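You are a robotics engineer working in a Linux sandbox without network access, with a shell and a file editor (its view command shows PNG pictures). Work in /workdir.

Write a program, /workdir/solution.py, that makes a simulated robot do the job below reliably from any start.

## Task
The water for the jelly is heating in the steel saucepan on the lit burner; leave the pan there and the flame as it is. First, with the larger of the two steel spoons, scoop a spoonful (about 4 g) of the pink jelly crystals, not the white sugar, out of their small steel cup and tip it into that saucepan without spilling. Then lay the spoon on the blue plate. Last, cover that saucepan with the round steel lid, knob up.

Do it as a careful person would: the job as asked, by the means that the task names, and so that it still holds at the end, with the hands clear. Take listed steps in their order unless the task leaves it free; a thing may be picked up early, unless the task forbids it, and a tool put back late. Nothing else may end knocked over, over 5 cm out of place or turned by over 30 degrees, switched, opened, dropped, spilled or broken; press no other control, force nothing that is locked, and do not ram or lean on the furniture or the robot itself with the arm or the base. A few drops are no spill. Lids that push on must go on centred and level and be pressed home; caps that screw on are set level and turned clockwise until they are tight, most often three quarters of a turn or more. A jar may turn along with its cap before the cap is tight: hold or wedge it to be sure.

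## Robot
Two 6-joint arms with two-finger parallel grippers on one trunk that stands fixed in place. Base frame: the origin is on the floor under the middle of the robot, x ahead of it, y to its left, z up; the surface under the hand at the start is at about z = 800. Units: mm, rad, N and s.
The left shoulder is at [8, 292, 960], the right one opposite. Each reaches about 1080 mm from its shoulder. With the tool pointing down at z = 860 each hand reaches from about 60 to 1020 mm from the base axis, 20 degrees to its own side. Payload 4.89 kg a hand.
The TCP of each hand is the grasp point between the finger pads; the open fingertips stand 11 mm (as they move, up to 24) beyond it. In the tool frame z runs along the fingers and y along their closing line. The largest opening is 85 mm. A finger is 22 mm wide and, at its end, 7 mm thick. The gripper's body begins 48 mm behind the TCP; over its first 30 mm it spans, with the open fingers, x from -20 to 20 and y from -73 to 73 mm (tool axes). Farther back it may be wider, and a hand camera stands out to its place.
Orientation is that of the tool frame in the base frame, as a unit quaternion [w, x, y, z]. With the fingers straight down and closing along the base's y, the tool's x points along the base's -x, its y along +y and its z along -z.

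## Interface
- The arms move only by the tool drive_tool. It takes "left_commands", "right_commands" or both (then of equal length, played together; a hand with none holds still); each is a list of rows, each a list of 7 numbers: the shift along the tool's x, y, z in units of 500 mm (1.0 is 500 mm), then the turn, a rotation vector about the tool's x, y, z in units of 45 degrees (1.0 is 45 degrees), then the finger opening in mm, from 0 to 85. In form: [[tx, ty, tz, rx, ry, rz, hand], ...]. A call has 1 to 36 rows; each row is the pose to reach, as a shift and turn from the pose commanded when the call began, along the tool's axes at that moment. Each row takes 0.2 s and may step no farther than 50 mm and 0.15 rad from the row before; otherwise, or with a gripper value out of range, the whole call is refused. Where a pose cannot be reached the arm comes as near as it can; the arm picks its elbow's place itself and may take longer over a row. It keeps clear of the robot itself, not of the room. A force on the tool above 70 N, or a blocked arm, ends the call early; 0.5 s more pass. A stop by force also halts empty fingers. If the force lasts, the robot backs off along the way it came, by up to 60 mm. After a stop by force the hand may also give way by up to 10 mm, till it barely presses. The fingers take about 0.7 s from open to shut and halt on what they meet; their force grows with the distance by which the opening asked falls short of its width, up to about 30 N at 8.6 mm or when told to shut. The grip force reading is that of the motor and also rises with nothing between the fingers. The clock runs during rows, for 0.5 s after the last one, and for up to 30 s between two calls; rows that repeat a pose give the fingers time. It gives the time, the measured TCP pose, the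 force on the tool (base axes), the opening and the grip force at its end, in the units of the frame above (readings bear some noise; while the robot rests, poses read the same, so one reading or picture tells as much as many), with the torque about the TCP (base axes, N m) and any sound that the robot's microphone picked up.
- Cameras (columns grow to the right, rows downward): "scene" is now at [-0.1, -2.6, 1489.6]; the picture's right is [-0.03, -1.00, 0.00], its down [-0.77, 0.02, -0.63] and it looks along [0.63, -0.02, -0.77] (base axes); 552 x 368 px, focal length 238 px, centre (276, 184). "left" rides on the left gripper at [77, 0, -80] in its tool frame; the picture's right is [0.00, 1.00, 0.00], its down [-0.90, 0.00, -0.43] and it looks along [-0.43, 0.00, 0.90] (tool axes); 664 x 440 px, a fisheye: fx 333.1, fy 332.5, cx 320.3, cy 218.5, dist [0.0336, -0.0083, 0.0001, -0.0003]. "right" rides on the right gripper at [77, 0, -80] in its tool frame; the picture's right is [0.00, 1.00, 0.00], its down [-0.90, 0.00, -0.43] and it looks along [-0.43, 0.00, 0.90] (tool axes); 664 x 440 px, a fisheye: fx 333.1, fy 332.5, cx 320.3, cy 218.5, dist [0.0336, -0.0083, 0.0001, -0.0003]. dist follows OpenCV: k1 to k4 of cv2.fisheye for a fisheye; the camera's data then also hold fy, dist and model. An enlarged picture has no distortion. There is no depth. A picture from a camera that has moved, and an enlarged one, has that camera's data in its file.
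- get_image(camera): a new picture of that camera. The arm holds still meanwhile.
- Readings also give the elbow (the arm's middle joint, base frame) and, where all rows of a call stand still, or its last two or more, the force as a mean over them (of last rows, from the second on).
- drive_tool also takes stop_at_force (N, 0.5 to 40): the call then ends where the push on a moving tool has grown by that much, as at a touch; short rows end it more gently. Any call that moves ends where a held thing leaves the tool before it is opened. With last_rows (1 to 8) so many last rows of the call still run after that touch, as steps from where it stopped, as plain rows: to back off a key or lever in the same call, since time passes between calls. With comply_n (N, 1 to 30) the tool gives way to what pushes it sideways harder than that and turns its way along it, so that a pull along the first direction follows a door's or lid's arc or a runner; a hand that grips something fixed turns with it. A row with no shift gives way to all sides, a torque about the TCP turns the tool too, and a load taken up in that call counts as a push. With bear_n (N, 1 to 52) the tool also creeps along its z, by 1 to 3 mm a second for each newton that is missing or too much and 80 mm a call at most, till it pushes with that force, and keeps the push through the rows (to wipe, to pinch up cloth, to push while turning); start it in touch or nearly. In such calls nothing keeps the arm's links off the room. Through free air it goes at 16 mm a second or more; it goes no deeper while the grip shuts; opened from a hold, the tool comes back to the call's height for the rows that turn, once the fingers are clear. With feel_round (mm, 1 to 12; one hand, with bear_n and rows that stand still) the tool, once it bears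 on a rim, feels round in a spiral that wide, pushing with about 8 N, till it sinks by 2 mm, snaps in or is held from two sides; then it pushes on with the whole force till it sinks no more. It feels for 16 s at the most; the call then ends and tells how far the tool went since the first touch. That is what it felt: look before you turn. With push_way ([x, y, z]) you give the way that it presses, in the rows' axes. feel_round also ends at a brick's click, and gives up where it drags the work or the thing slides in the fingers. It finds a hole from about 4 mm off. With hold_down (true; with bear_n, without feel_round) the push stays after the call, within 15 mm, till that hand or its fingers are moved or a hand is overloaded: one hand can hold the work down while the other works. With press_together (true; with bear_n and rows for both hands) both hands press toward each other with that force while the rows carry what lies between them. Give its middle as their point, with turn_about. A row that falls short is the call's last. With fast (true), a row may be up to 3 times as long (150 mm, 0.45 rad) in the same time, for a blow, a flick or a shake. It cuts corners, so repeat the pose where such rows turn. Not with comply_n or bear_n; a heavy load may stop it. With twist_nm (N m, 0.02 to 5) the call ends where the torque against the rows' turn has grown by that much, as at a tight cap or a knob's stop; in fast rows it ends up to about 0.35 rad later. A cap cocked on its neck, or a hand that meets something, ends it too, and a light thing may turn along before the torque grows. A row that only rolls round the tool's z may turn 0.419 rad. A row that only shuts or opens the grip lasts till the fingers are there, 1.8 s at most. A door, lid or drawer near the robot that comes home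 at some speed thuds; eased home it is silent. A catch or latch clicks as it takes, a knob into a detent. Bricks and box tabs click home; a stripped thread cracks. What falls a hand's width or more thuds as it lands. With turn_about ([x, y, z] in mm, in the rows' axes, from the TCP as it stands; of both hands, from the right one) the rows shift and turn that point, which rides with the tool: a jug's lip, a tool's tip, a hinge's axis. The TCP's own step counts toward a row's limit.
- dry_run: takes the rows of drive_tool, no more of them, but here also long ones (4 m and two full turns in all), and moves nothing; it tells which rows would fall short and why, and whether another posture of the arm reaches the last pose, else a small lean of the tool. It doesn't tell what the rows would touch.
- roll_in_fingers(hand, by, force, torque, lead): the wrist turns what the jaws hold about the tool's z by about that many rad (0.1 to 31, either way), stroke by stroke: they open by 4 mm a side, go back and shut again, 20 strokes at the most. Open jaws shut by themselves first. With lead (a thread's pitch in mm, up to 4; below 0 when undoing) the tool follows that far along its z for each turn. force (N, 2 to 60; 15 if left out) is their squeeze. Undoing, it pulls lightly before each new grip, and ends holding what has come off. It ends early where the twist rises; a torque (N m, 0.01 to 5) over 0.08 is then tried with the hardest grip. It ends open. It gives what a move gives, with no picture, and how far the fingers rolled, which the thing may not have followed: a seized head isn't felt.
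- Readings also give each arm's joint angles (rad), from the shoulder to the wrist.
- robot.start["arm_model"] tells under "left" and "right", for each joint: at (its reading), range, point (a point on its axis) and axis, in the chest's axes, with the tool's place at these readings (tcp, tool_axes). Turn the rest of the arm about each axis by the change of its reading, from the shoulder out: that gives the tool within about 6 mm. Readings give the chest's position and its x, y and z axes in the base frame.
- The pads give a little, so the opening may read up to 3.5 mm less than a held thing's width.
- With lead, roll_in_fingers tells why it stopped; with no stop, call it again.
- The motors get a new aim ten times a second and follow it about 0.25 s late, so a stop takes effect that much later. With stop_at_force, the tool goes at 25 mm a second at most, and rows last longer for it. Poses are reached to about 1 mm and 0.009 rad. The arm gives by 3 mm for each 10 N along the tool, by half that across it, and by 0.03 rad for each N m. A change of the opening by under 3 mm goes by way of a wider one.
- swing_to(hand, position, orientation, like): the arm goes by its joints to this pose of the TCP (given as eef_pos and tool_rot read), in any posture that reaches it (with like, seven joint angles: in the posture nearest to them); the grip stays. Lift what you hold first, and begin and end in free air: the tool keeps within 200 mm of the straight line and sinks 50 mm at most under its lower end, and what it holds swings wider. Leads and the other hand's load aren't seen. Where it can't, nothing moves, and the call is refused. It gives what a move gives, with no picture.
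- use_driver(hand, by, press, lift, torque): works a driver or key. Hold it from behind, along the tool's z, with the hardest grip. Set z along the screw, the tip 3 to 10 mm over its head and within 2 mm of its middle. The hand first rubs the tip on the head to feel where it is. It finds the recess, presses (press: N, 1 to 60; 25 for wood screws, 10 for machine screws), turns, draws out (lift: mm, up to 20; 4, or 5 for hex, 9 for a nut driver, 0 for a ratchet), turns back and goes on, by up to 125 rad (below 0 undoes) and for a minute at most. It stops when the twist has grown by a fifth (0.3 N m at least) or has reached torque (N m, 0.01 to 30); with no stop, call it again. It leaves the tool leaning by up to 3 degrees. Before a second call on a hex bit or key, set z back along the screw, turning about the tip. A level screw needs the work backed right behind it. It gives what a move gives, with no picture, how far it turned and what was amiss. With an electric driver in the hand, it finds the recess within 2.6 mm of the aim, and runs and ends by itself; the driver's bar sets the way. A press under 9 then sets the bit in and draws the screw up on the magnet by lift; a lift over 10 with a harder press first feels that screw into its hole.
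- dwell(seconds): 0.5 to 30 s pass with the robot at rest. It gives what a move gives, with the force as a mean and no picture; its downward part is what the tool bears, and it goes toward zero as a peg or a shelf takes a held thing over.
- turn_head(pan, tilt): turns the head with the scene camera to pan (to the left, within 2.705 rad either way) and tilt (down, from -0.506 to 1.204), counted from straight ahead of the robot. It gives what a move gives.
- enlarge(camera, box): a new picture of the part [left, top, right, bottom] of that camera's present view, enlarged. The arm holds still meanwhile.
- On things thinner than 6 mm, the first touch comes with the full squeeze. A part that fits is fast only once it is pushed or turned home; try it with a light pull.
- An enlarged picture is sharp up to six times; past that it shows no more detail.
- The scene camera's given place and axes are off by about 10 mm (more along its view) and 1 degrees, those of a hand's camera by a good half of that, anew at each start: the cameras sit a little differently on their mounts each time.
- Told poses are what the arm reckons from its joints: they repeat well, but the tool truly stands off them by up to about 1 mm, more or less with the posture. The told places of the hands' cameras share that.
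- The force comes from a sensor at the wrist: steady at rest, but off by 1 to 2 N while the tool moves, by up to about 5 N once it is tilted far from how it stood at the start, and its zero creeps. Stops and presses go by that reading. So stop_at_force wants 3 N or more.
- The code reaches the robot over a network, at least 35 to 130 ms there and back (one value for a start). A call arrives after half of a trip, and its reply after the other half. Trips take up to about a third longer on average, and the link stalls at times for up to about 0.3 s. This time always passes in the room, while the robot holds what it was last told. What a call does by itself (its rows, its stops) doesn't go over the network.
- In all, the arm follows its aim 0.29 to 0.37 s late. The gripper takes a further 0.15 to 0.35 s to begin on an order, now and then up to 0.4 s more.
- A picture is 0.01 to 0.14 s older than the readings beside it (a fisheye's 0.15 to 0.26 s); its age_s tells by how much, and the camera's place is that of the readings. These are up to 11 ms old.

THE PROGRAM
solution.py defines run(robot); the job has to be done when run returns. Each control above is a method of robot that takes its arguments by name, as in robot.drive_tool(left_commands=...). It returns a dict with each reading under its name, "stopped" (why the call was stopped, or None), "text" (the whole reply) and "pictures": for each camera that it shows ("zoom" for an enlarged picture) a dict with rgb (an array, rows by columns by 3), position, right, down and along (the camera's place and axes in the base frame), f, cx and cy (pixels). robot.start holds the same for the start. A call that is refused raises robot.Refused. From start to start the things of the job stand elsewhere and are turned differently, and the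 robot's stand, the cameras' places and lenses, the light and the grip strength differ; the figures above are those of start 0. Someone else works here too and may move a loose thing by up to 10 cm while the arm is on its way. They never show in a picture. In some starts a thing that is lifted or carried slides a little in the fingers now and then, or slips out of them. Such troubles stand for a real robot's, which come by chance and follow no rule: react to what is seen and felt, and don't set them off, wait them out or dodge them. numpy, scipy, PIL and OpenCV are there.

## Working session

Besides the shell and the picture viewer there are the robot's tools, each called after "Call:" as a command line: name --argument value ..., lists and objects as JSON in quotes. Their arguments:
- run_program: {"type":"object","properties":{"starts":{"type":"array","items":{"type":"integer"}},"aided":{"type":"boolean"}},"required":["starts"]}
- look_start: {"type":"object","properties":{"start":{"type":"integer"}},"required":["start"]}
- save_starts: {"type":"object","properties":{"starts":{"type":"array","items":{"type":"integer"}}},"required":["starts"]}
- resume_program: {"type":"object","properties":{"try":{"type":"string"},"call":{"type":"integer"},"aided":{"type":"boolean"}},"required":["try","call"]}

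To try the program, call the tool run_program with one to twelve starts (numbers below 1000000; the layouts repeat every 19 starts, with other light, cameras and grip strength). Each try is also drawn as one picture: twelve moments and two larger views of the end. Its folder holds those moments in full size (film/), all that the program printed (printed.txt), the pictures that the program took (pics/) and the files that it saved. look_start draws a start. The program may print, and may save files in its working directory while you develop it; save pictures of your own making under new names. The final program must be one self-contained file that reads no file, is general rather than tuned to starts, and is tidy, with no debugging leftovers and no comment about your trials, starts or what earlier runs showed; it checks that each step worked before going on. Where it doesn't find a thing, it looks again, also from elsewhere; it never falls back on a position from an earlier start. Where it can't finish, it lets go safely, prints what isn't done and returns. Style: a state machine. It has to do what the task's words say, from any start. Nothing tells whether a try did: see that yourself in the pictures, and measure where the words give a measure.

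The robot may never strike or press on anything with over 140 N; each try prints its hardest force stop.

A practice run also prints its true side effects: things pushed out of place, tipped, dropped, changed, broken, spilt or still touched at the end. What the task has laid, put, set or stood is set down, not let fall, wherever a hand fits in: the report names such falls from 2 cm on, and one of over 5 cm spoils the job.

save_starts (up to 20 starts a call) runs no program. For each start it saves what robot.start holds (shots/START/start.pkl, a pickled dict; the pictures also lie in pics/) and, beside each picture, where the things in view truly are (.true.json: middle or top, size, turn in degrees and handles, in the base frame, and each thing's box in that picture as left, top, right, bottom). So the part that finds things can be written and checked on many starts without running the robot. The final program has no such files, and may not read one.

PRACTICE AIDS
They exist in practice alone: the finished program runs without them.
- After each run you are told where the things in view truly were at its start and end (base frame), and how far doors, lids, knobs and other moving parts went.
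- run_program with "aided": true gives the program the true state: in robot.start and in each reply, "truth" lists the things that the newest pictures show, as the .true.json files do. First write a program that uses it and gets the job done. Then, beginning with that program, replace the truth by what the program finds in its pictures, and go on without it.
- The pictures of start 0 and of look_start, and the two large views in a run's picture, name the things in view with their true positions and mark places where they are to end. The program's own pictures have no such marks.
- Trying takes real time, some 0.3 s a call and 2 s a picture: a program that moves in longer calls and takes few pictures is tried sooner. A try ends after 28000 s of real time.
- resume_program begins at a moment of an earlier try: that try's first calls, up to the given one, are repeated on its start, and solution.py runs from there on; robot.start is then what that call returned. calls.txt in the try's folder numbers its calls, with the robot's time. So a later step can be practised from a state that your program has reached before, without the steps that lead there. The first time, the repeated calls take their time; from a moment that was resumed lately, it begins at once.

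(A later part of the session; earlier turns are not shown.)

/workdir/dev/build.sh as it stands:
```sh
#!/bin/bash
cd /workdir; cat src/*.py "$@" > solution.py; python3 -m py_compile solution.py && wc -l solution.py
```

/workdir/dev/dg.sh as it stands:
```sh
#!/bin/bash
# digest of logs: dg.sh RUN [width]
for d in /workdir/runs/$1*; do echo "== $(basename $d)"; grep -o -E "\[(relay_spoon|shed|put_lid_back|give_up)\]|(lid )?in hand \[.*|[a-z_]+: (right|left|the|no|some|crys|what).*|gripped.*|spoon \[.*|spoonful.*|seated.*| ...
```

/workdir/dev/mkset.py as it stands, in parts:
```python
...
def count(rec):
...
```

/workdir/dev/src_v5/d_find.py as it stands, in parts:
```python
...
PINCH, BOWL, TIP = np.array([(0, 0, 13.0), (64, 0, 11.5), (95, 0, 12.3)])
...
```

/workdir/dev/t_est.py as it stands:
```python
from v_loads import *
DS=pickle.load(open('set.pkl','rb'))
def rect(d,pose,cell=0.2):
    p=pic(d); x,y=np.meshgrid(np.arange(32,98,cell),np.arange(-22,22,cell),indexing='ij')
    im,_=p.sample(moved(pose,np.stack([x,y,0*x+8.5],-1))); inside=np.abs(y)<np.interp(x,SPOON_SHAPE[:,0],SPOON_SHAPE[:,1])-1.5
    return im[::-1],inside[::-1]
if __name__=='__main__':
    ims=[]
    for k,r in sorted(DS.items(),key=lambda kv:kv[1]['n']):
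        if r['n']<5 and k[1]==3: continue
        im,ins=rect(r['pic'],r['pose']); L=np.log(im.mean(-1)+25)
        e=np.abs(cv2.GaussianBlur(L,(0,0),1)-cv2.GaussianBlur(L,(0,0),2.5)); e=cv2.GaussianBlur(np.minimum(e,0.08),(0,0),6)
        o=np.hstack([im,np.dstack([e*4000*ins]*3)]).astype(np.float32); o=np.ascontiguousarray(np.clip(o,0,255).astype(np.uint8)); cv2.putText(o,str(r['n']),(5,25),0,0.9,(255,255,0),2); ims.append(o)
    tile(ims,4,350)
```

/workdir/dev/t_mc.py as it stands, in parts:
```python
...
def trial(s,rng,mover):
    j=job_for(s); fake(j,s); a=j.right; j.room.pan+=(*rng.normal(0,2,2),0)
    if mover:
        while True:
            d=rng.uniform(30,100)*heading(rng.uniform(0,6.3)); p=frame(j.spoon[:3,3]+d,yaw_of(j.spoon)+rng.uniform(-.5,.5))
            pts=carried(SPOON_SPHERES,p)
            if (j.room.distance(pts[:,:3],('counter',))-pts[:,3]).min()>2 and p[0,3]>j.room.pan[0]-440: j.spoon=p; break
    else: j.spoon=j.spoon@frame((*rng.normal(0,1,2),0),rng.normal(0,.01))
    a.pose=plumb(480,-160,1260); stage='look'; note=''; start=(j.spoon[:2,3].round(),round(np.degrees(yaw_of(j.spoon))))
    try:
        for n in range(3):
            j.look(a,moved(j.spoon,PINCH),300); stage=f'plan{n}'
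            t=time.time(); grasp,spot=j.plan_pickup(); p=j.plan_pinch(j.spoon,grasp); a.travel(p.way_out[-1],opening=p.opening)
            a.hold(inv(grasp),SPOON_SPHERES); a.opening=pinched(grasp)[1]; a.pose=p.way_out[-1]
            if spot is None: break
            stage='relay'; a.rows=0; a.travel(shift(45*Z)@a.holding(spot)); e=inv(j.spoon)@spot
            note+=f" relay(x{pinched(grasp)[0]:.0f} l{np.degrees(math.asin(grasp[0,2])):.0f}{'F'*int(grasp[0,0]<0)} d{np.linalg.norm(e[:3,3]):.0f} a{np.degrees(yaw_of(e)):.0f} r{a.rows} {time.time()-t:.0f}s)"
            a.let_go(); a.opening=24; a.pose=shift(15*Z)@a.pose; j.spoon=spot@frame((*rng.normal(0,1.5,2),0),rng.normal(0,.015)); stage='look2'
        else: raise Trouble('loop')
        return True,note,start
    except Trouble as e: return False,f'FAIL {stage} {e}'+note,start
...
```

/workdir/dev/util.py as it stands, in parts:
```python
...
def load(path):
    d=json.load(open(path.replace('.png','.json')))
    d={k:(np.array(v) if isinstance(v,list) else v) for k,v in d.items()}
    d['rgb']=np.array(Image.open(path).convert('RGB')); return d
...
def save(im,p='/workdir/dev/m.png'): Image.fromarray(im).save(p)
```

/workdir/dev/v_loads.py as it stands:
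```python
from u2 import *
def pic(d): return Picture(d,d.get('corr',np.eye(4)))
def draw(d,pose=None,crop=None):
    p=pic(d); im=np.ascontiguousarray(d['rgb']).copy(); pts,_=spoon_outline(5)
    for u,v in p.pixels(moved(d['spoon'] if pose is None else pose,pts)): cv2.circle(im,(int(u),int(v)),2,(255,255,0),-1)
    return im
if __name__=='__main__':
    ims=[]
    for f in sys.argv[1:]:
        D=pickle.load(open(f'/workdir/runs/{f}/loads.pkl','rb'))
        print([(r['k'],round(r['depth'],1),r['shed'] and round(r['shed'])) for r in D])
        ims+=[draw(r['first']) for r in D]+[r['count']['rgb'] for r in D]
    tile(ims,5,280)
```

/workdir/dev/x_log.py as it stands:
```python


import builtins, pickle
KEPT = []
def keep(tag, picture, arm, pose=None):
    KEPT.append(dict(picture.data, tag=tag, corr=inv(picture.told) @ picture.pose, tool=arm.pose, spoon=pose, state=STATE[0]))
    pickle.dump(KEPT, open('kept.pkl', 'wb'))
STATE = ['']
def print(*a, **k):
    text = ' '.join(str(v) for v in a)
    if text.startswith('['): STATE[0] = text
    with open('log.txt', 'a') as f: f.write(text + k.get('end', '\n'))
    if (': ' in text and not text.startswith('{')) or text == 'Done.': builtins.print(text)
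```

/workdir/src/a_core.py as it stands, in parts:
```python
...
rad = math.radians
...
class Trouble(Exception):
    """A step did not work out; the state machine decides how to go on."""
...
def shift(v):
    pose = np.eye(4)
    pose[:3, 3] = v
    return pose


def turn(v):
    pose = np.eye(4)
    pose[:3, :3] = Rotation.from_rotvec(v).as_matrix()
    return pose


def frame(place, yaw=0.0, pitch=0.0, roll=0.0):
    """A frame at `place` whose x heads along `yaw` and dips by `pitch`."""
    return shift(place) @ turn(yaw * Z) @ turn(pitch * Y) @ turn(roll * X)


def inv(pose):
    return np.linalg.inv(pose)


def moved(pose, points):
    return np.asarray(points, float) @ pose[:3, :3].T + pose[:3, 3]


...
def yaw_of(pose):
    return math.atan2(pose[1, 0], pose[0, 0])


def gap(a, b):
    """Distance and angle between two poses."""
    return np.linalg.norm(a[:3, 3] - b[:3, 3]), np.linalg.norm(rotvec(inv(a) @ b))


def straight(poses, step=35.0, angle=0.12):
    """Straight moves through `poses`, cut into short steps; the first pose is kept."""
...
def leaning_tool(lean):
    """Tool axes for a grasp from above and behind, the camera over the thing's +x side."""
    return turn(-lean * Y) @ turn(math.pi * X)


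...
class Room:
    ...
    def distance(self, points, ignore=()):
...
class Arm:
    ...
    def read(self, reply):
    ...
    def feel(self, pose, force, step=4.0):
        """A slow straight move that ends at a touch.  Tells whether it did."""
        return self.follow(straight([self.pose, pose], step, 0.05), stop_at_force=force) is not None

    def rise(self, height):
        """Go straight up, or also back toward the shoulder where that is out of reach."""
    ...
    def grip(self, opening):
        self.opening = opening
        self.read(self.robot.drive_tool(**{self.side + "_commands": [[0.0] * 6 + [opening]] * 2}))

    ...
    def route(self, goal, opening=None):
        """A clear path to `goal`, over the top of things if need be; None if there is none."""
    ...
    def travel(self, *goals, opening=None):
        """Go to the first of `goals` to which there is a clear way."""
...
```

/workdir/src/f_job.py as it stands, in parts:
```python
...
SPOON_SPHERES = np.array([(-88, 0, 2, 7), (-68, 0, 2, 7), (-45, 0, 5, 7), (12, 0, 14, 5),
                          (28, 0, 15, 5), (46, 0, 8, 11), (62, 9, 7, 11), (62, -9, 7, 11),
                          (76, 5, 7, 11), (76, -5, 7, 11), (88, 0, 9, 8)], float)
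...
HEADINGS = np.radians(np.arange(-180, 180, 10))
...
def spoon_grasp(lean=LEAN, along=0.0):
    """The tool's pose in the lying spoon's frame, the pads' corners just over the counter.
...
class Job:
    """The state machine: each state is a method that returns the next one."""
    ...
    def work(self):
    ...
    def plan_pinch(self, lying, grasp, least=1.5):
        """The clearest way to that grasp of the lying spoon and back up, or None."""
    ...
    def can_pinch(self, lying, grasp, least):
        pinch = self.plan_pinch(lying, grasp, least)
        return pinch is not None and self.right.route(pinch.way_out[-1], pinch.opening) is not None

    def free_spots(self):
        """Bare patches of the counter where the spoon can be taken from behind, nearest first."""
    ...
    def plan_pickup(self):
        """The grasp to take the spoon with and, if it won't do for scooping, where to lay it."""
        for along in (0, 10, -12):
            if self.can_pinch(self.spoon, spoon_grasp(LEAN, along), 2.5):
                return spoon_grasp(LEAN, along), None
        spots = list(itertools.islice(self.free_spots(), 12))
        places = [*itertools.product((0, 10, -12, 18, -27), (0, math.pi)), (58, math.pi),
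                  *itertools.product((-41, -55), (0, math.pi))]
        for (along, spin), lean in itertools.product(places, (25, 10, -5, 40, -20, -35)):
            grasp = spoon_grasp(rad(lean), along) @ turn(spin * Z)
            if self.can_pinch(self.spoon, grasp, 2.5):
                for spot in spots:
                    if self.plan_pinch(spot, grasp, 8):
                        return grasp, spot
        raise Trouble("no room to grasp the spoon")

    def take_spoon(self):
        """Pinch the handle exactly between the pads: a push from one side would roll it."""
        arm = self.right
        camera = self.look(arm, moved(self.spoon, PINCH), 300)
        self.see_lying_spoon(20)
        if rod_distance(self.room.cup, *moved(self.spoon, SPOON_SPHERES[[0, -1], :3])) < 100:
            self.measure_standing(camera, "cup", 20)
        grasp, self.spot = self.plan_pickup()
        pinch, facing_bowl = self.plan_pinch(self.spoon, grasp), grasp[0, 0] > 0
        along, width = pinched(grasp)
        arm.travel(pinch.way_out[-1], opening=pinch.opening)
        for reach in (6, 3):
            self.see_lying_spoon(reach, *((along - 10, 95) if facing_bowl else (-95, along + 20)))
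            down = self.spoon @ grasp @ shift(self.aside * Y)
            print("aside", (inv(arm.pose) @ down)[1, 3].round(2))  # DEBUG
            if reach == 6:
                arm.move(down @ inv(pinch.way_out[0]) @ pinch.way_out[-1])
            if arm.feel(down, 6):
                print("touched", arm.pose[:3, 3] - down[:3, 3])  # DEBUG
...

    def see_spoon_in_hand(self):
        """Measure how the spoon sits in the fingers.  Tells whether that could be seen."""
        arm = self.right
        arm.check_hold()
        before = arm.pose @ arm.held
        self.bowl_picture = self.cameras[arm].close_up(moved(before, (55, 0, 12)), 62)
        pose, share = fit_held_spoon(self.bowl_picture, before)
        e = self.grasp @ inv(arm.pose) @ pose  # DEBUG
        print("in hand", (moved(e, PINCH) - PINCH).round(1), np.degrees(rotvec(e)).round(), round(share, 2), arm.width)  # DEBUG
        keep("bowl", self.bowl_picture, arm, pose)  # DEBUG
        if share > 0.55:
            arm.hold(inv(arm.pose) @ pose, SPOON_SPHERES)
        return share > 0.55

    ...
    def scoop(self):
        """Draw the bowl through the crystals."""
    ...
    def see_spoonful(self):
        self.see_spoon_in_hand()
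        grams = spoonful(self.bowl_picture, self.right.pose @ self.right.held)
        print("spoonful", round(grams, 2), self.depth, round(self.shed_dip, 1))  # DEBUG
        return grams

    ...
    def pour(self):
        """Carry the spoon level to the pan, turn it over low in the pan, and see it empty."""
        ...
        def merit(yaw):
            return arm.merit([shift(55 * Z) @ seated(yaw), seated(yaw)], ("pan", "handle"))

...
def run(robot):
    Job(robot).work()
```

```bash
cd /workdir && cp -r src dev/src_v6 && dev/dg.sh 025 900 "^(=|G\(|\[|seated|[a-z_]+:|touched)"; grep -h -o "bite.*" runs/025*/log.txt | awk '{print $2}' | sort -n | head -8 | paste -sd' '; grep -h "set down" runs/025*/log.txt | grep -o "set down.*" | cut -c1-60
```

```text
== 025_start100
G(40 True 7.0)|[shed]|= 3.27 0.0 48.4|[shed]|= 3.9 1.0 47.5|= 4.24 1.0 47.5|= 0.0 1.0 47.5|G(-110 30.7)|seated [0.8 -0.5 -2] [0 0.3 0] 0.87
== 025_start102
take_spoon: the spoon is not where it was|G(-5 True 7.2)|[relay_spoon]|G(40 True 7.2)|[shed]|= 4.45 0.0 48.4|= 4.03 0.0 48.4|= 0.0 0.0 48.4|G(-90 31.2)|seated [0 -0.5 -2] [0.9 0 0] 0.87
== 025_start103
G(40 True 7.2)|[shed]|= 4.21 0.0 48.4|= 3.7 0.0 48.4|= 0.0 0.0 48.4|G(-100 31.2)|cover: SLIP|G(-100 31.2)|seated [0 0.8 -2] [-0.3 -0.6 -0] 0.83
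== 025_start104
G(40 True 6.2)|[shed]|= 5.16 0.0 48.4|[shed]|= 3.82 0.0 49.8|= 3.76 0.0 49.8|= 0.0 0.0 49.8|G(-140 31.2)|seated [0.3 0.5 -2] [-0.3 -0.9 -0] 0.8
== 025_start105
take_spoon: the spoon is not where it was|G(40 True 7.2)|[shed]|= 4.68 0.0 48.4|[shed]|= 2.78 0.0 49.2|[shed]|= 4.24 1.0 47.7|= 4.21 1.0 47.7|= 0.0 1.0 47.7|G(-130 31.2)|seated [1.3 0 -2] [0 0.3 0] 0.91
== 025_start106
take_spoon: the spoon is not where it was|G(25 True 7.3)|take_spoon: the fingers are empty|G(25 True 7.3)|[relay_spoon]|G(40 True 7.3)|[shed]|= 3.82 0.0 48.4|= 3.64 0.0 48.4|= 0.0 0.0 48.4|G(-130 31.1)|take_lid: SLIP|G(-130 31.1)|seated [0.5 -0.8 -2] [0.8 0.9 0] 0.92
== 025_start107
G(40 True 7.3)|[relay_spoon]|G(40 True 7.3)|[shed]|= 4.39 0.0 48.4|= 4.52 0.0 48.4|= 0.0 0.0 48.4|G(-140 30.5)|seated [0.8 0.7 -2] [0.6 0 -0] 0.9
== 025_start108
G(40 True 6.4)|[shed]|= 5.15 0.0 48.4|[shed]|= 3.71 0.0 49.8|= 3.58 0.0 49.8|= 0.0 0.0 49.8|G(-110 31.3)|seated [-0.5 0.5 -2] [-0.6 -0.9 0] 0.84
== 025_start95
G(40 True 7.1)|[shed]|= 3.86 0.0 48.4|= 3.83 0.0 48.4|= 0.0 0.0 48.4|G(-119 31.3)|seated [-0.4 0.7 -2] [0 0 0] 0.87
== 025_start97
G(40 True 7.2)|[shed]|= 2.14 0.0 48.4|[shed]|= 4.37 1.0 46.4|= 4.4 1.0 46.4|= 0.0 1.0 46.4|G(-110 0.0)|take_lid: the fingers missed the knob|G(-110 31.3)|seated [0.5 -0.5 -2] [0 0 0] 0.85
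== 025_start98
G(40 True 7.2)|[shed]|= 3.71 0.0 48.4|= 3.4 0.0 48.4|= 0.0 0.0 48.4|G(-119 31.2)|seated [1.3 0.9 -2] [0.3 -0 -0] 0.87
== 025_start99
G(40 True 7.0)|take_spoon: SLIP|G(40 True 7.0)|[shed]|= 4.31 0.0 48.4|= 3.91 0.0 48.4|= 0.0 0.0 48.4|G(-110 31.4)|take_lid: SLIP|G(-110 30.7)|seated [0.5 -0.5 -2] [0 -1.2 0] 0.85
8.9 9.2 9.2 9.5 9.6 9.7 9.9 10.2
set down True [-0.5  1.1  2.8] [-0.8 -0.5  5.9]
set down True [ 0.4  0.3 -0.8] [-0.1  0.6  1. ]
set down True [ 0.6 -0.7 -0.8] [-1.3  0.6  0.1]
set down True [0.3 0.  1.2] [1.2 0.5 0.4]
set down True [-0.2  0.7  0.3] [ 0.8  2.6 -1. ]
set down True [ 1.   0.  -1.7] [-1.2  0.7  0.6]
set down True [ 0.3  0.6 -0.7] [-0.8 -0.7  1.9]
set down True [ 0.8 -0.2 -2. ] [-0.6 -3.5 -0.9]
set down True [0.3 0.1 3.6] [1.2 0.  0.7]
set down True [-0.1  0.   3.3] [ 1.3 -1.3 -0.4]
set down True [0.2 0.3 2.5] [-1.   1.1  0.9]
set down True [-0.1 -0.2  3. ] [1.1 0.8 1.5]
set down True [ 0.6 -0.8  2. ] [ 0.5 -3.3 -0.2]
set down True [ 0.3 -0.1  3.2] [ 1.2 -0.3  0.1]
set down True [ 1.  -0.1 -2.8] [2.4 0.9 4. ]
```

```bash
cd /workdir/dev && cat > v_pour.py <<'EOF'
import sys,glob,pickle,numpy as np,cv2
from PIL import Image
rows=[]
for d in sorted(glob.glob(f'/workdir/runs/{sys.argv[1]}*')):
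    K=[k for k in pickle.load(open(d+'/kept.pkl','rb'))]
    B=[k for k in K if k['tag']=='bowl' and 'pour' in k['state']]
    L=[k for k in K if k['tag']=='lying'][-1:]; S=[k for k in K if k['tag']=='seated'][-1:]
    ims=[cv2.resize(np.asarray(k['rgb']),(210,210),interpolation=cv2.INTER_AREA) for k in B[-2:]+L+S]
    ims+=[np.zeros((210,210,3),np.uint8)]*(4-len(ims))
    im=np.hstack(ims).copy(); cv2.putText(im,d.split('start')[-1],(4,18),0,0.6,(255,255,0),2); rows.append(im)
if len(rows)%2: rows.append(0*rows[0])
Image.fromarray(np.vstack([np.hstack(rows[i:i+2]) for i in range(0,len(rows),2)])).save('/tmp/pour.png')
EOF
python3 v_pour.py 025
```

```text
(no output)
```

View /tmp/pour.png

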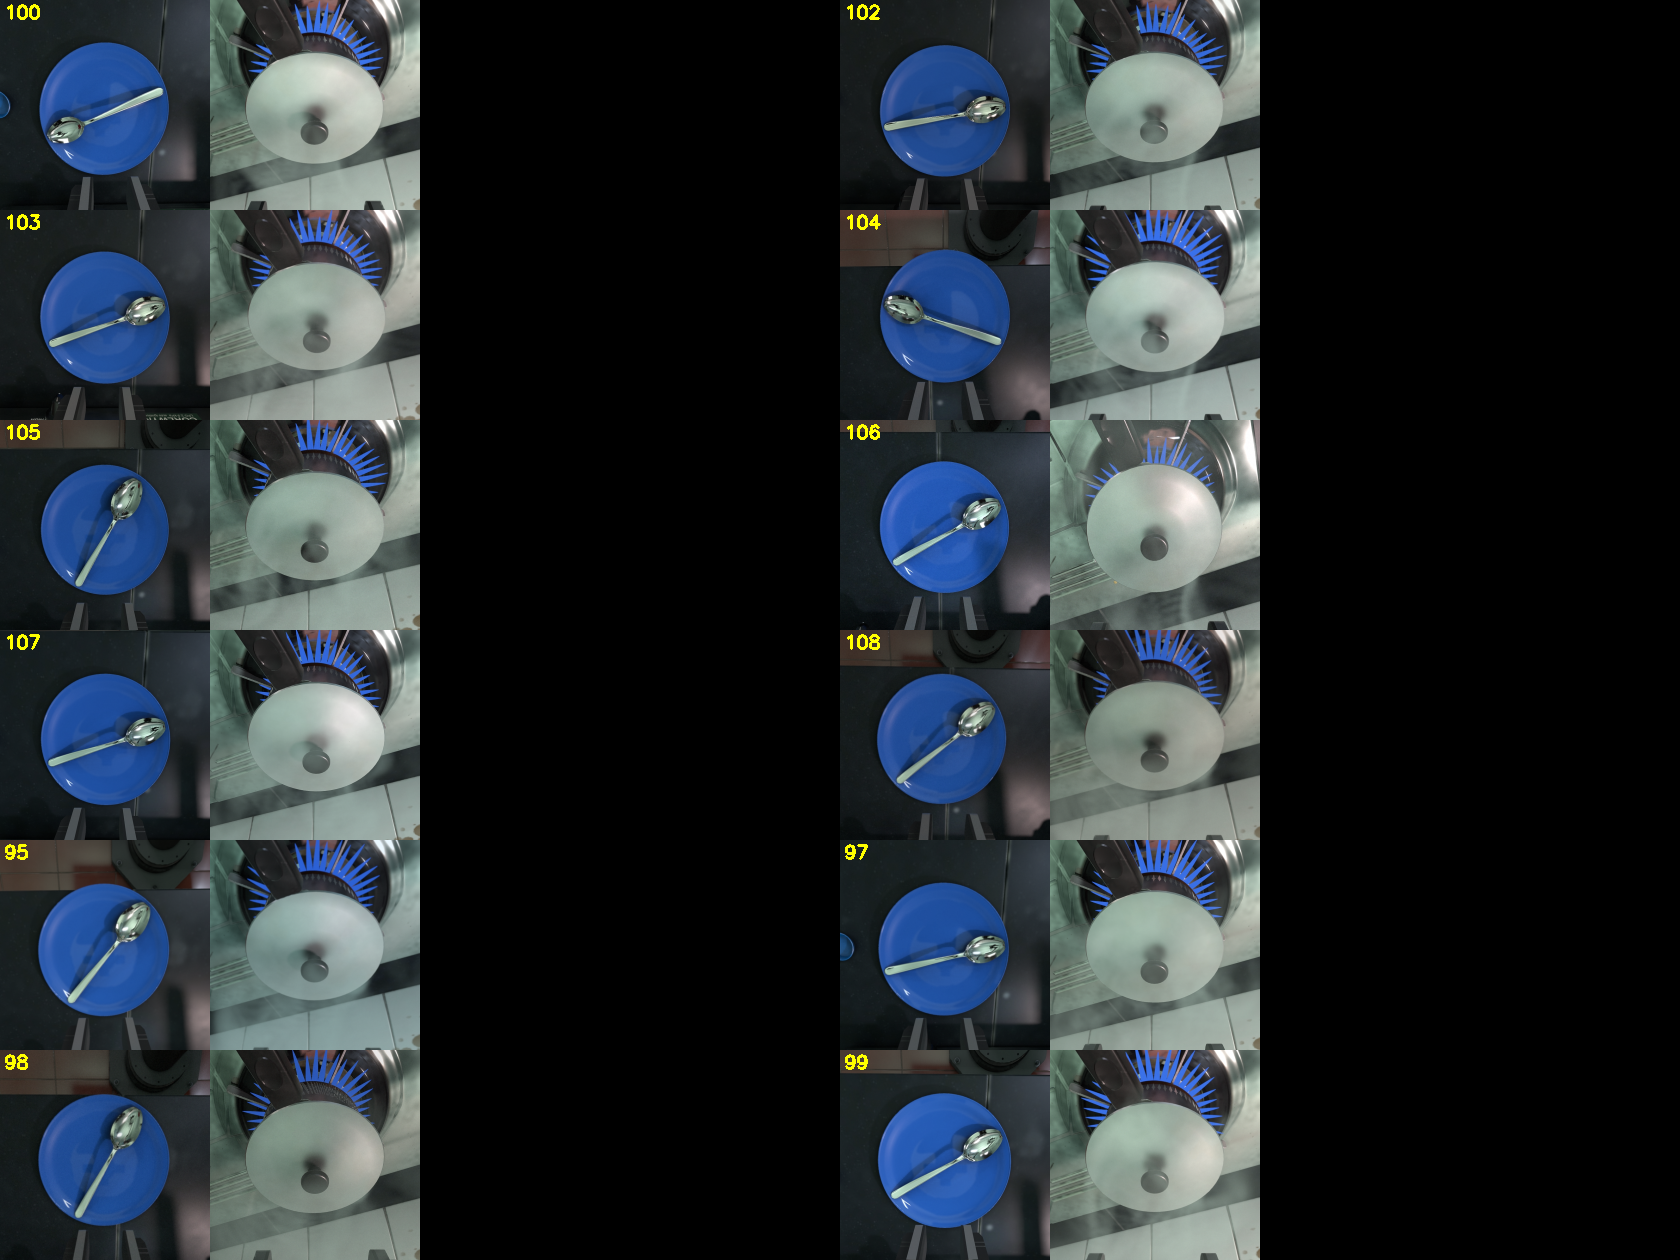

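```bash
cd /workdir/dev && cat > v_pour.py <<'EOF'
import sys,glob,pickle,numpy as np,cv2
from PIL import Image
rows=[]
for d in sorted(glob.glob(f'/workdir/runs/{sys.argv[1]}*')):
    K=[k for k in pickle.load(open(d+'/kept.pkl','rb'))]
    B=[k for k in K if k['tag']=='bowl'][-3:-1]
    ims=[cv2.resize(np.asarray(k['rgb']),(280,280),interpolation=cv2.INTER_AREA) for k in B]
    im=np.hstack(ims).copy(); cv2.putText(im,d.split('start')[-1],(4,18),0,0.6,(255,255,0),2); rows.append(im)
while len(rows)%3: rows.append(0*rows[0])
Image.fromarray(np.vstack([np.hstack(rows[i:i+3]) for i in range(0,len(rows),3)])).save('/tmp/pour.png')
EOF
python3 v_pour.py 025
```

```text
(no output)
```

View /tmp/pour.png

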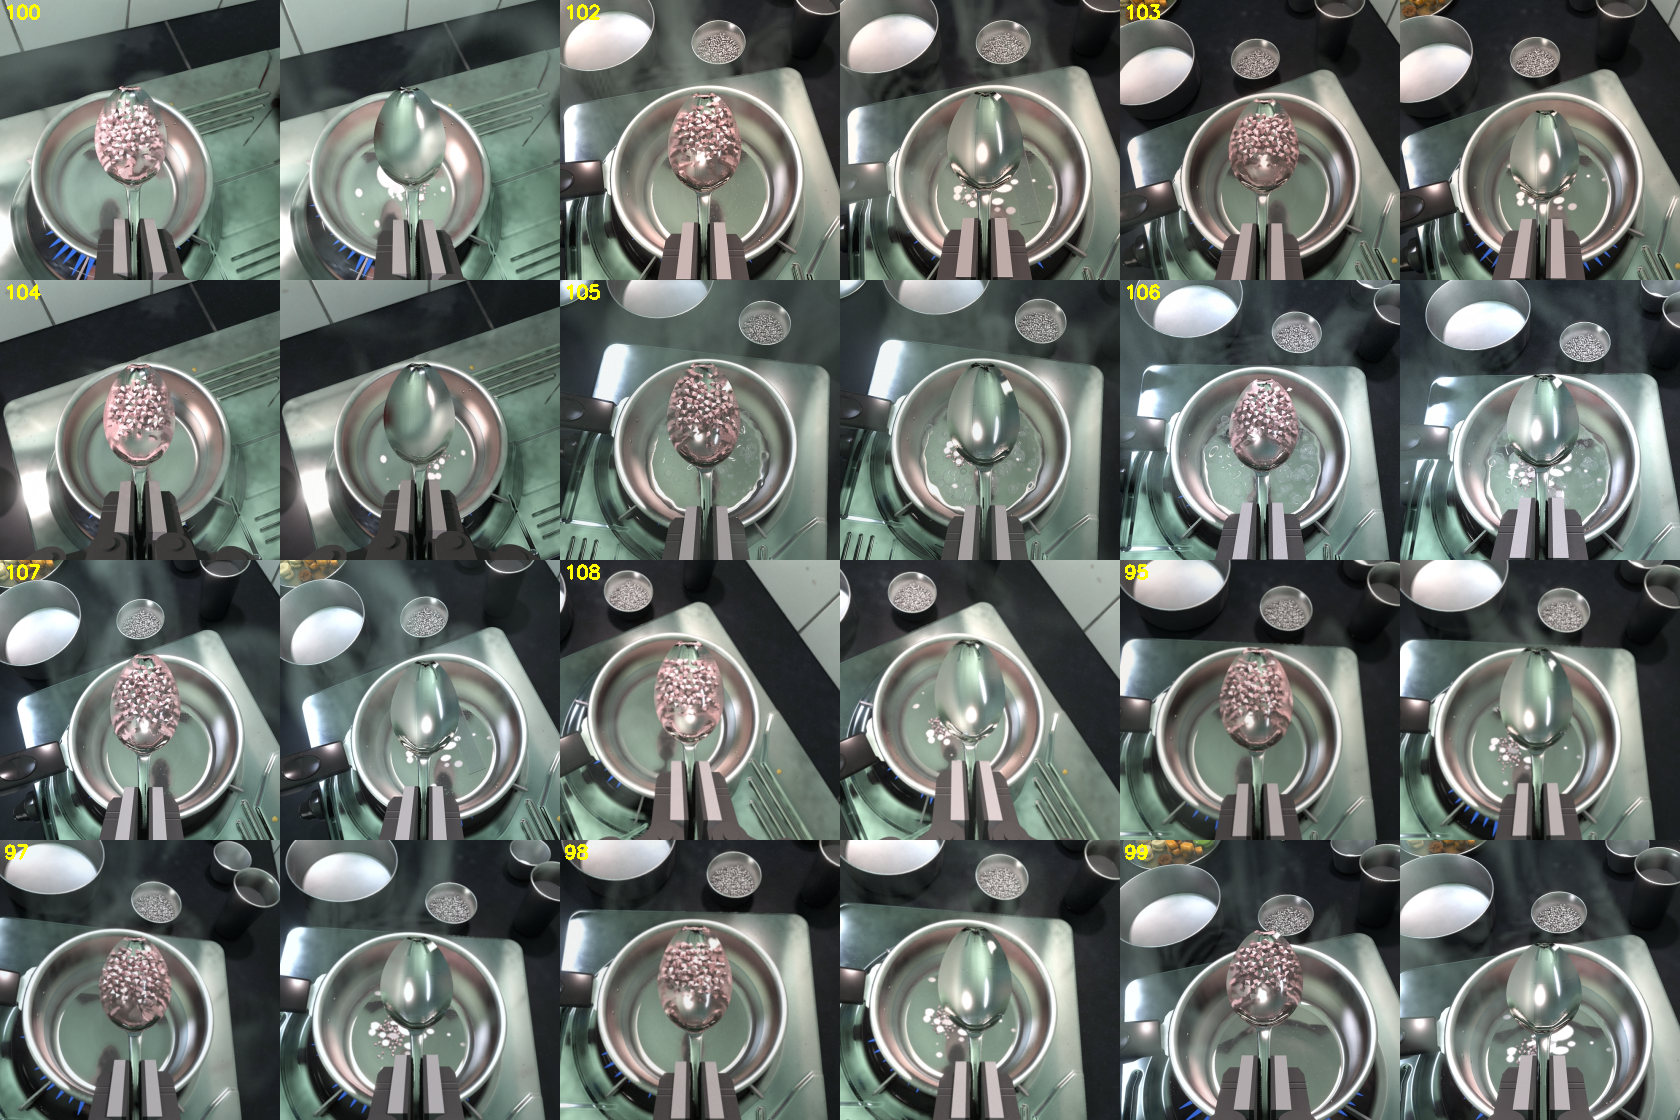

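```bash
cd /workdir && cat dev/mkset.py | head -50; ls dev | paste -sd' '; ls runs | paste -sd' '; grep -rl "0\.055" dev/*.py | head; ls *.md *.txt 2>/dev/null
```

```text
from v_loads import *
import os
def count(rec):
    p=pic(rec['count']); c=rec['zone']; h=heading(rec['yaw']); n=np.cross(Z,h)
    a,b=np.meshgrid(np.arange(-80,80,.2),np.arange(-34,34,.2))
    im,_=p.sample(c+2*Z+a[...,None]*h+b[...,None]*n); L=im[...,0]
    bg=cv2.morphologyEx(cv2.GaussianBlur(L,(0,0),2),cv2.MORPH_OPEN,np.ones((121,121),np.uint8)); bg=cv2.GaussianBlur(bg,(0,0),25)
    rough=(L-bg>35)&(im[...,0]>1.08*im[...,1])
    if rough.sum()<30: return np.zeros(0),im
    m=((L-bg>0.42*np.median((L-bg)[rough]))&(cv2.dilate(rough.astype(np.uint8),np.ones((9,9)))>0)).astype(np.uint8)
    k,lab,st,cen=cv2.connectedComponentsWithStats(m); A=st[1:,4]*.04
    return A[(A>2)&(A<700)],im
out=pickle.load(open('set.pkl','rb')) if os.path.exists('set.pkl') else {}
for f in sys.argv[1:]:
    if not os.path.exists(f'/workdir/runs/{f}/loads.pkl'): continue
    D=[r for r in pickle.load(open(f'/workdir/runs/{f}/loads.pkl','rb')) if 'count' in r]
    if not D: continue
    C=[count(r) for r in D]; allA=np.concatenate([c[0] for c in C]); one=allA[(allA>4)&(allA<11.5)].mean()
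    ns=[]
    for r,(A,im) in zip(D,C):
        n=int(np.maximum(1,np.round(A/one)).sum()); d=r.get('second',r['first'])
        pose,sh=fit_held_spoon(pic(d),d['tool']@inv(spoon_grasp(LEAN)) if f.startswith('009') else d['spoon'])
        e=inv(d['tool']@inv(spoon_grasp(LEAN)))@pose
        out[f,r['k']]=dict(n=n,pic=d,pose=pose,share=sh,after=r['after'],depth=r['depth'],shed=r['shed'],exit=r.get('exit'),im=im)
        ns.append(f"{n}(d{r['depth']:.1f} e{r.get('exit') or 0:.0f} sh{sh:.2f} r{np.degrees(rotvec(e)[0]):.0f})")
    print(f,f'one={one:.1f}',*ns,'sum',sum(out[f,r['k']]['n'] for r in D))
pickle.dump(out,open('set.pkl','wb'))
base.py build.sh corr.pkl corr2.pkl count.py dg.sh e1.py e2.py e2run.py e3run.py e4run.py lg.sh m.png mkset.py mont.py sc0.png sc1.png sc2.png set.pkl sol_v1.py src_v2 src_v3 src_v4 src_v5 src_v6 summ.py t_84.py t_95.py t_cal.py t_cal2.py t_clut.py t_est.py t_est2.py t_est3.py t_est4.py t_find.py t_fing.py t_fit.py t_hand.py t_hand2.py t_lean.py t_lidh.py t_lidv.py t_mc.py t_pan.py t_plan.py t_roll.py t_root.py t_six.py t_tr.py t_tr2.py t_z.py t_z2.py u2.py util.py v_bowl.py v_loads.py v_pour.py x_collect.py x_load.py x_log.py x_mass.py
002_start0 003_start0 004_start0 005_start0 006_start0 007_start0 007_start1 007_start11 007_start14 007_start17 007_start2 007_start3 007_start6 007_start8 007_start9 008_start0 009_start19 009_start2 010_start21 010_start22 010_start23 010_start26 011_start20 011_start21 011_start22 011_start25 011_start26 011_start28 011_start30 011_start32 012_start38 012_start39 012_start44 012_start45 012_start47 012_start49 013_start1 014_start0 015_start38 016_start39 017_start38 018_start38 019_start57 019_start59 019_start62 019_start67 019_start73 019_start75 020_start75 021_start76 021_start77 021_start78 021_start79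 021_start80 021_start81 021_start82 021_start83 022_start76 022_start77 022_start79 022_start80 022_start82 023_start101 023_start84 023_start85 023_start86 023_start87 023_start88 023_start89 023_start96 024_start84 024_start90 024_start91 024_start92 024_start93 024_start94 024_start95 024_start96 025_start100 025_start102 025_start103 025_start104 025_start105 025_start106 025_start107 025_start108 025_start95 025_start97 025_start98 025_start99
```

```bash
cd /workdir && cat dev/x_mass.py; cat runs/008_start0/printed.txt | head -30; cat dev/count.py | head -40; cat dev/t_est4.py; python3 - <<'EOF'
import pickle
o=pickle.load(open('/workdir/dev/set.pkl','rb'))
from collections import defaultdict
d=defaultdict(list)
for (f,k),r in o.items(): d[f].append(r['n'])
for f,v in d.items(): print(f,v,sum(v))
EOF
```

```text
def run(robot):
    import pickle
    job = Job(robot); arm = job.right; room = job.room
    room.pan = np.array([865., 0, 991.5]); cup = np.array([496., 60, 800])
    job.park(job.left)
    grasp = shift((0, 0, 34)) @ turn(math.pi * Y)
    def at(place, tilt=0):
        return shift(place) @ shift((-42, 0, 42)) @ turn(-rad(tilt) * Y) @ shift((42, 0, -42)) @ grasp
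    def mean():
        return np.mean([robot.dwell(seconds=5)['right_contact_force'][2] for _ in range(2)])
    def cycles(place, n):
        out = []; a = mean()
        for k in range(n):
            arm.grip(0); w = arm.width; arm.move(at(place + 12 * Z), step=6); b = mean()
            arm.move(at(place + 0.5 * Z), step=6); arm.grip(85); c = mean()
            out.append(b - (a + c) / 2); a = c
            if k == 0: builtins.print('width', w); assert w > 60
        builtins.print('weight', np.round(out, 2), np.mean(out), np.std(out) / np.sqrt(n))
    arm.travel(at(cup + 60 * Z), opening=85); arm.move(at(cup), step=8)
    cycles(cup, 16)
    arm.grip(0); arm.move(at(cup + 20 * Z), step=5)
    poses = [at((560, 240, 820), 0), at((560, 240, 808), 28)]
    for k, x in enumerate((480, 505, 530, 560, 590)):
        for t in np.linspace(0, 1, 8):
            tilt = 28 + 68 * (k + t) / 5
            poses.append(at((x + 42, (240 - 220 * t) if k % 2 == 0 else (20 + 220 * t), 800 + 42 * math.sin(rad(tilt)) * 0 + 8 - 30 * max(0, (tilt - 28) / 72)), tilt))
    for i, p in enumerate(poses):
        while arm.clearance(p, opening=82) < 5 and p[2, 3] < 1050:
            poses[i] = p = shift(5 * Z) @ p
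    builtins.print('slack', arm.model.slack(arm.model.joints(straight(poses))))
    arm.move(*poses, step=10, angle=0.05)
    arm.move(shift(60 * Z) @ arm.pose, at((560, 180, 880), 0), at(cup + (80, -170, 80)), at(cup + (80, -170, 0.5)), step=10); arm.grip(85)
    cycles(cup + (80, -170, 0), 16)
    arm.move(shift(80 * Z) @ arm.pose); arm.opening = 85
    pics = []
    for c in ((450, 40), (450, 210), (570, 40), (570, 210), (576, -110)):
        cam = job.look(arm, np.array([*c, 800.]), 300); pics.append(cam.close_up(np.array([*c, 800.]), 125).data)
    pics.append(job.look(arm, np.array([510, 120, 800.]), 420).take().data)
    pickle.dump(pics, open('pics.pkl', 'wb'))
STATE survey
{'cup': (0.81, array([492.,  60.])), 'plate': (0.74, array([ 470., -272.])), 'lid': (0.84, array([488., 368.])), 'spoon': (0.79, array([480., -46.]))}
STATE find_pan
pan 0.72 [870.    4.  991.5]
STATE resume
STATE calibrate_right
view 1.0 view 1.0 view 1.0 view 0.99 calibrated [496.7  58.8 841.5] [0.3 1.3 0.3] 0.14
measure pan 1.0 [867.7  -1.2 991.5] [-2.3 -5.2  0. ] 0.35
STATE take_spoon
spoon [485.  -47.6 800. ] 3.0 0.9
spoon [485.  -47.6 800. ] 3.0 0.0
take_spoon: the spoon is not where it was
STATE recover
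STATE survey
{'cup': (0.79, array([490.,  56.])), 'plate': (0.73, array([ 468., -276.])), 'lid': (0.84, array([488., 366.])), 'spoon': (0.87, array([ 486., -138.]))}
STATE resume
STATE take_spoon
spoon [ 482.6 -133.9  800. ] -6.0 0.88
spoon [ 482.7 -134.5  800. ] -6.0 0.81
gripped 40.0 8.4 [0.4 1.4 1.9]
in hand [-1.1 -1.  -0.   1.4  3.6] 0.83 8.4
STATE scoop
measure cup 0.83 [496.5  58.8 841.5] [6.5 2.8 0. ] 0.17
in hand [-0.4  3.4  1.8 -0.3 -0.3] 0.72 8.4
measure cup 0.73 [496.7  58.9 841.5] [0.2 0.1 0. ] 0.04
STATE weigh
spoonful 4.0
STATE pour
measure pan 0.83 [866.1  -1.  991.5] [-1.7  0.2  0. ] 0.45
STATE lay_spoon
from v_loads import *
def count(rec,show=False):
    p=pic(rec['count']); c=rec['zone']; h=heading(rec['yaw']); n=np.cross(Z,h)
    a,b=np.meshgrid(np.arange(-85,85,.2),np.arange(-42,42,.2))
    im,_=p.sample(c+2*Z+a[...,None]*h+b[...,None]*n); L=im[...,0]
    bg=cv2.morphologyEx(cv2.GaussianBlur(L,(0,0),2),cv2.MORPH_OPEN,np.ones((121,121),np.uint8)); bg=cv2.GaussianBlur(bg,(0,0),25)
    m=((L-bg>22)&(im[...,0]>1.08*im[...,1])|(L-bg>90)).astype(np.uint8)
    k,lab,st,cen=cv2.connectedComponentsWithStats(m); A=st[1:,4]*.04
    return A,im,m,cen[1:]
if __name__=='__main__':
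    ims=[]
    for f in sys.argv[1:]:
        D=pickle.load(open(f'/workdir/runs/{f}/loads.pkl','rb'))
        for r in D:
            A,im,m,cen=count(r); A=A[A>1.5]; print(f,r['k'],round(r['depth'],1),r['shed'],len(A),round(A.sum()),np.sort(A).round()[:: max(1,len(A)//12)])
            s=r.get('second',r['first']); o=im.copy(); o[cv2.Canny(m*255,50,150)>0]=(0,255,0)
            ims.append(np.hstack([cv2.resize(r['first']['rgb'][130:480,200:470],(324,420)),cv2.resize(s['rgb'][130:480,200:470],(324,420)),im]))
    tile(ims,1,1100)
from t_est import *
out=[]
def pr(*a,**k):
    if a[0]=='full': out.append(a[1])
S.print=pr
R=[r|dict(key=k) for k,r in sorted(DS.items(),key=lambda kv:kv[1]['n']) if r['share']>0.55]
g=np.array([spoonful(pic(r['pic']),r['pose']) for r in R]); n=np.array([r['n'] for r in R])*.055
print(n);print(g);print(np.array(out)*100); m=n>2
print('fit',np.polyfit(np.log(g[m]/4),np.log(n[m]/4),1),np.log(g/np.maximum(n,.01))[m].std(),np.log(g/np.maximum(n,.01))[m].mean())
for f in sorted(sum([glob.glob(f'/workdir/runs/{a}*/kept.pkl') for a in sys.argv[1:]],[])):
    K=[k for k in pickle.load(open(f,'rb')) if k['tag']=='bowl']
    print(f.split('/')[-2],' '.join(f"{k['state'][1:4]} {spoonful(pic(k),k['spoon']):.1f}({out[-1]*100:.0f})" for k in K[-6:]))
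009_start19 [51, 45, 0, 5] 101
009_start2 [41, 7, 3, 24, 5] 80
010_start21 [51, 0] 51
010_start22 [98] 98
010_start23 [116, 82, 27, 70, 13] 308
019_start73 [91, 97, 63, 55] 306
019_start75 [98, 57] 155
022_start80 [59, 35, 69, 42] 205
022_start79 [52, 40] 92
```

```bash
cd /workdir && for d in 023_start87 024_start90 025_start103 024_start96 025_start99 025_start106; do echo == $d; grep -E "measure lid|slipped|'lid'" runs/$d/log.txt | sed -E "s/.*('lid': \([0-9.]*, array\(\[[^]]*\]).*/\1/; s/.*(measure lid [0-9.]* \[[^]]*\]).*/\1/" | tail -6 | paste -sd'|' | tr -s ' '; done
```

```text
== 023_start87
cover: what was held has slipped out|'lid': (0.85, array([462., 374.]|measure lid 0.8 [461.9 376. 804.7]|take_lid: what was held has slipped out|'lid': (0.85, array([458., 376.]|measure lid 0.82 [458.2 375.3 804.7]
== 024_start90
'lid': (0.8, array([536., 378.]|'lid': (0.8, array([536., 378.]|measure lid 0.81 [532. 372.7 804.7]|cover: what was held has slipped out|'lid': (0.82, array([528., 374.]|measure lid 0.8 [529.1 374.1 804.7]
== 025_start103
'lid': (0.84, array([456., 546.]|measure lid 0.81 [448.1 551.9 804.7]|cover: what was held has slipped out|'lid': (0.85, array([446., 552.]|measure lid 0.84 [446.4 551.9 804.7]
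== 024_start96
'lid': (0.83, array([528., 294.]|measure lid 0.81 [527.4 299. 804.7]|take_lid: what was held has slipped out|'lid': (0.81, array([526., 300.]|measure lid 0.82 [527.3 299.5 804.7]
== 025_start99
take_spoon: what was held has slipped out|'lid': (0.82, array([522., 386.]|measure lid 0.82 [518.7 387.7 804.7]|take_lid: what was held has slipped out|'lid': (0.82, array([518., 388.]|measure lid 0.82 [518.7 388.2 804.7]
== 025_start106
'lid': (0.86, array([434., 372.]|'lid': (0.86, array([434., 372.]|measure lid 0.83 [445.1 372.5 804.7]|take_lid: what was held has slipped out|'lid': (0.86, array([444., 372.]|measure lid 0.78 [445.1 373.2 804.7]
```

```bash
cd /workdir && python3 - <<'EOF'
def rep(a,b):
    global s
    assert s.count(a)==1,(s.count(a),a)
    s=s.replace(a,b)
p='src/f_job.py'; s=open(p).read()
rep('''        raise Trouble("no room to grasp the spoon")
''','''        return None, None
''')
rep('''        """The grasp to take the spoon with and, if it won't do for scooping, where to lay it."""
''','''        """A grasp for the spoon, if there is one, and where to lay it if that won't do to scoop."""
''')
rep('''        grasp, self.spot = self.plan_pickup()
''','''        grasp, self.spot = self.plan_pickup()
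        if grasp is None:
            return self.drag_spoon
''')
rep('''    def see_spoon_in_hand(self):
''','''    def plan_drag(self):
        """The path on which the shut fingertips, set into the bowl, draw the spoon free."""
        arm = self.right
        holds = [shift(BOWL - 6 * Z) @ turn(spin * Z) @ leaning_tool(rad(lean)) @ shift(-24 * Z)
                 for lean in (0, 20) for spin in HEADINGS[::3]]
        for spot in itertools.islice(self.free_spots(), 40):
            way = straight([self.spoon, spot], 6, 0.04)
            gaps = [self.room.distance(moved(pose, SPOON_SPHERES[:, :3]), ("counter",)).min()
                    for pose in way]
            if min(gaps) > min(gaps[0] - 2, 12):
                for path in (way @ hold for hold in holds):
                    hover = shift(50 * Z) @ path[0]
                    if (arm.merit([hover, *path], ("counter",), 0, least=2)
                            and arm.route(hover, 0) is not None):
                        return path, spot
        raise Trouble("no room to get at the spoon")

    def drag_spoon(self):
        """Draw the spoon out of a place that is too tight for the fingers."""
        arm, (path, spot) = self.right, self.plan_drag()
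        arm.travel(shift(50 * Z) @ path[0], opening=0)
        if not arm.feel(shift(-8 * Z) @ path[0], 4) or gap(arm.pose, path[0])[0] > 12:
            raise Trouble("the fingertips missed the spoon's bowl")
        print("dragging", (arm.pose - path[0])[:3, 3].round(1), arm.force, spot[:2, 3], np.degrees(yaw_of(spot)))  # DEBUG
        arm.run(shift((arm.pose[2, 3] - path[0][2, 3] - 1.5) * Z) @ path)
        print("dragged", arm.force)  # DEBUG
        arm.rise(60)
        arm.grip(15)
        self.spoon = spot
        return self.take_spoon

    def see_spoon_in_hand(self):
''')
open(p,'w').write(s)
EOF
dev/build.sh dev/x_log.py; cd dev; python3 - <<'EOF'
s=open('t_mc.py').read()
s=s.replace("t=time.time(); grasp,spot=j.plan_pickup(); p=","""t=time.time(); grasp,spot=j.plan_pickup()
            if grasp is None:
                path,spot=j.plan_drag(); e=inv(j.spoon)@spot; note+=f" DRAG(d{np.linalg.norm(e[:3,3]):.0f} a{np.degrees(yaw_of(e)):.0f} lean{np.degrees(math.acos(min(1,-path[0][2,2]))):.0f} {time.time()-t:.0f}s)"
                a.pose=shift(60*Z)@path[-1]; a.opening=15; j.spoon=spot@frame((*rng.normal(0,2,2),0),rng.normal(0,.03)); continue
            p=""")
open('t_mc.py','w').write(s)
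EOF
(timeout 560 python3 t_mc.py 3 16 v > /tmp/mc3.txt &) ; timeout 560 python3 t_mc.py 4 16 v > /tmp/mc4.txt; sleep 15; cat /tmp/mc3.txt /tmp/mc4.txt | grep -E "DRAG|FAIL|^[0-9]+ [0-9]+ [0-9]+$"
```

```text
1559 solution.py
9 2 [ 440. -149.] -14  DRAG(d35 a0 lean0 0s)
14 7 [640.  65.] 103  DRAG(d90 a-0 lean0 1s)
14 9 [635.  45.] 97  DRAG(d25 a-40 lean0 1s)
304 304 57
14 4 [629.  38.] 93  DRAG(d56 a0 lean0 1s)
304 304 60
```

```bash
cd /workdir && cat > dev/x_rare.py <<'EOF'


class Lab(Job):
    def plan_pickup(self):
        n = self.visits[self.take_spoon]
        if n in (1, 2):
            return None, None
        if n == 3:
            for lean in (25, 10, -5, 40, -20):
                grasp = spoon_grasp(rad(lean), 58) @ turn(math.pi * Z)
                if self.can_pinch(self.spoon, grasp, 2.5):
                    for spot in itertools.islice(self.free_spots(), 8, 30):
                        if self.plan_pinch(spot, grasp, 8):
                            return grasp, spot
        return Job.plan_pickup(self)

    def plan_drag(self):
        real = self.free_spots
        n = self.visits[self.take_spoon]
        self.free_spots = lambda: (s for s in real() if gap(s, self.spoon)[0] > 45 and (gap(s, self.spoon)[1] > 0.2) == (n == 2))
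        try:
            return Job.plan_drag(self)
        finally:
            del self.free_spots

    def fit_to_scoop(self, most_roll=14):
        if self.loaded and not self.visits[self.unload]:
            return False
        return Job.fit_to_scoop(self, most_roll)

    def unload(self):
        state = Job.unload(self)
        self.see_spoonful()
        return state

    def lay_spoon(self):
        return self.give_up


def run(robot):
    Lab(robot).work()
EOF
dev/build.sh dev/x_log.py dev/x_rare.py
```

```text
1600 solution.py
```

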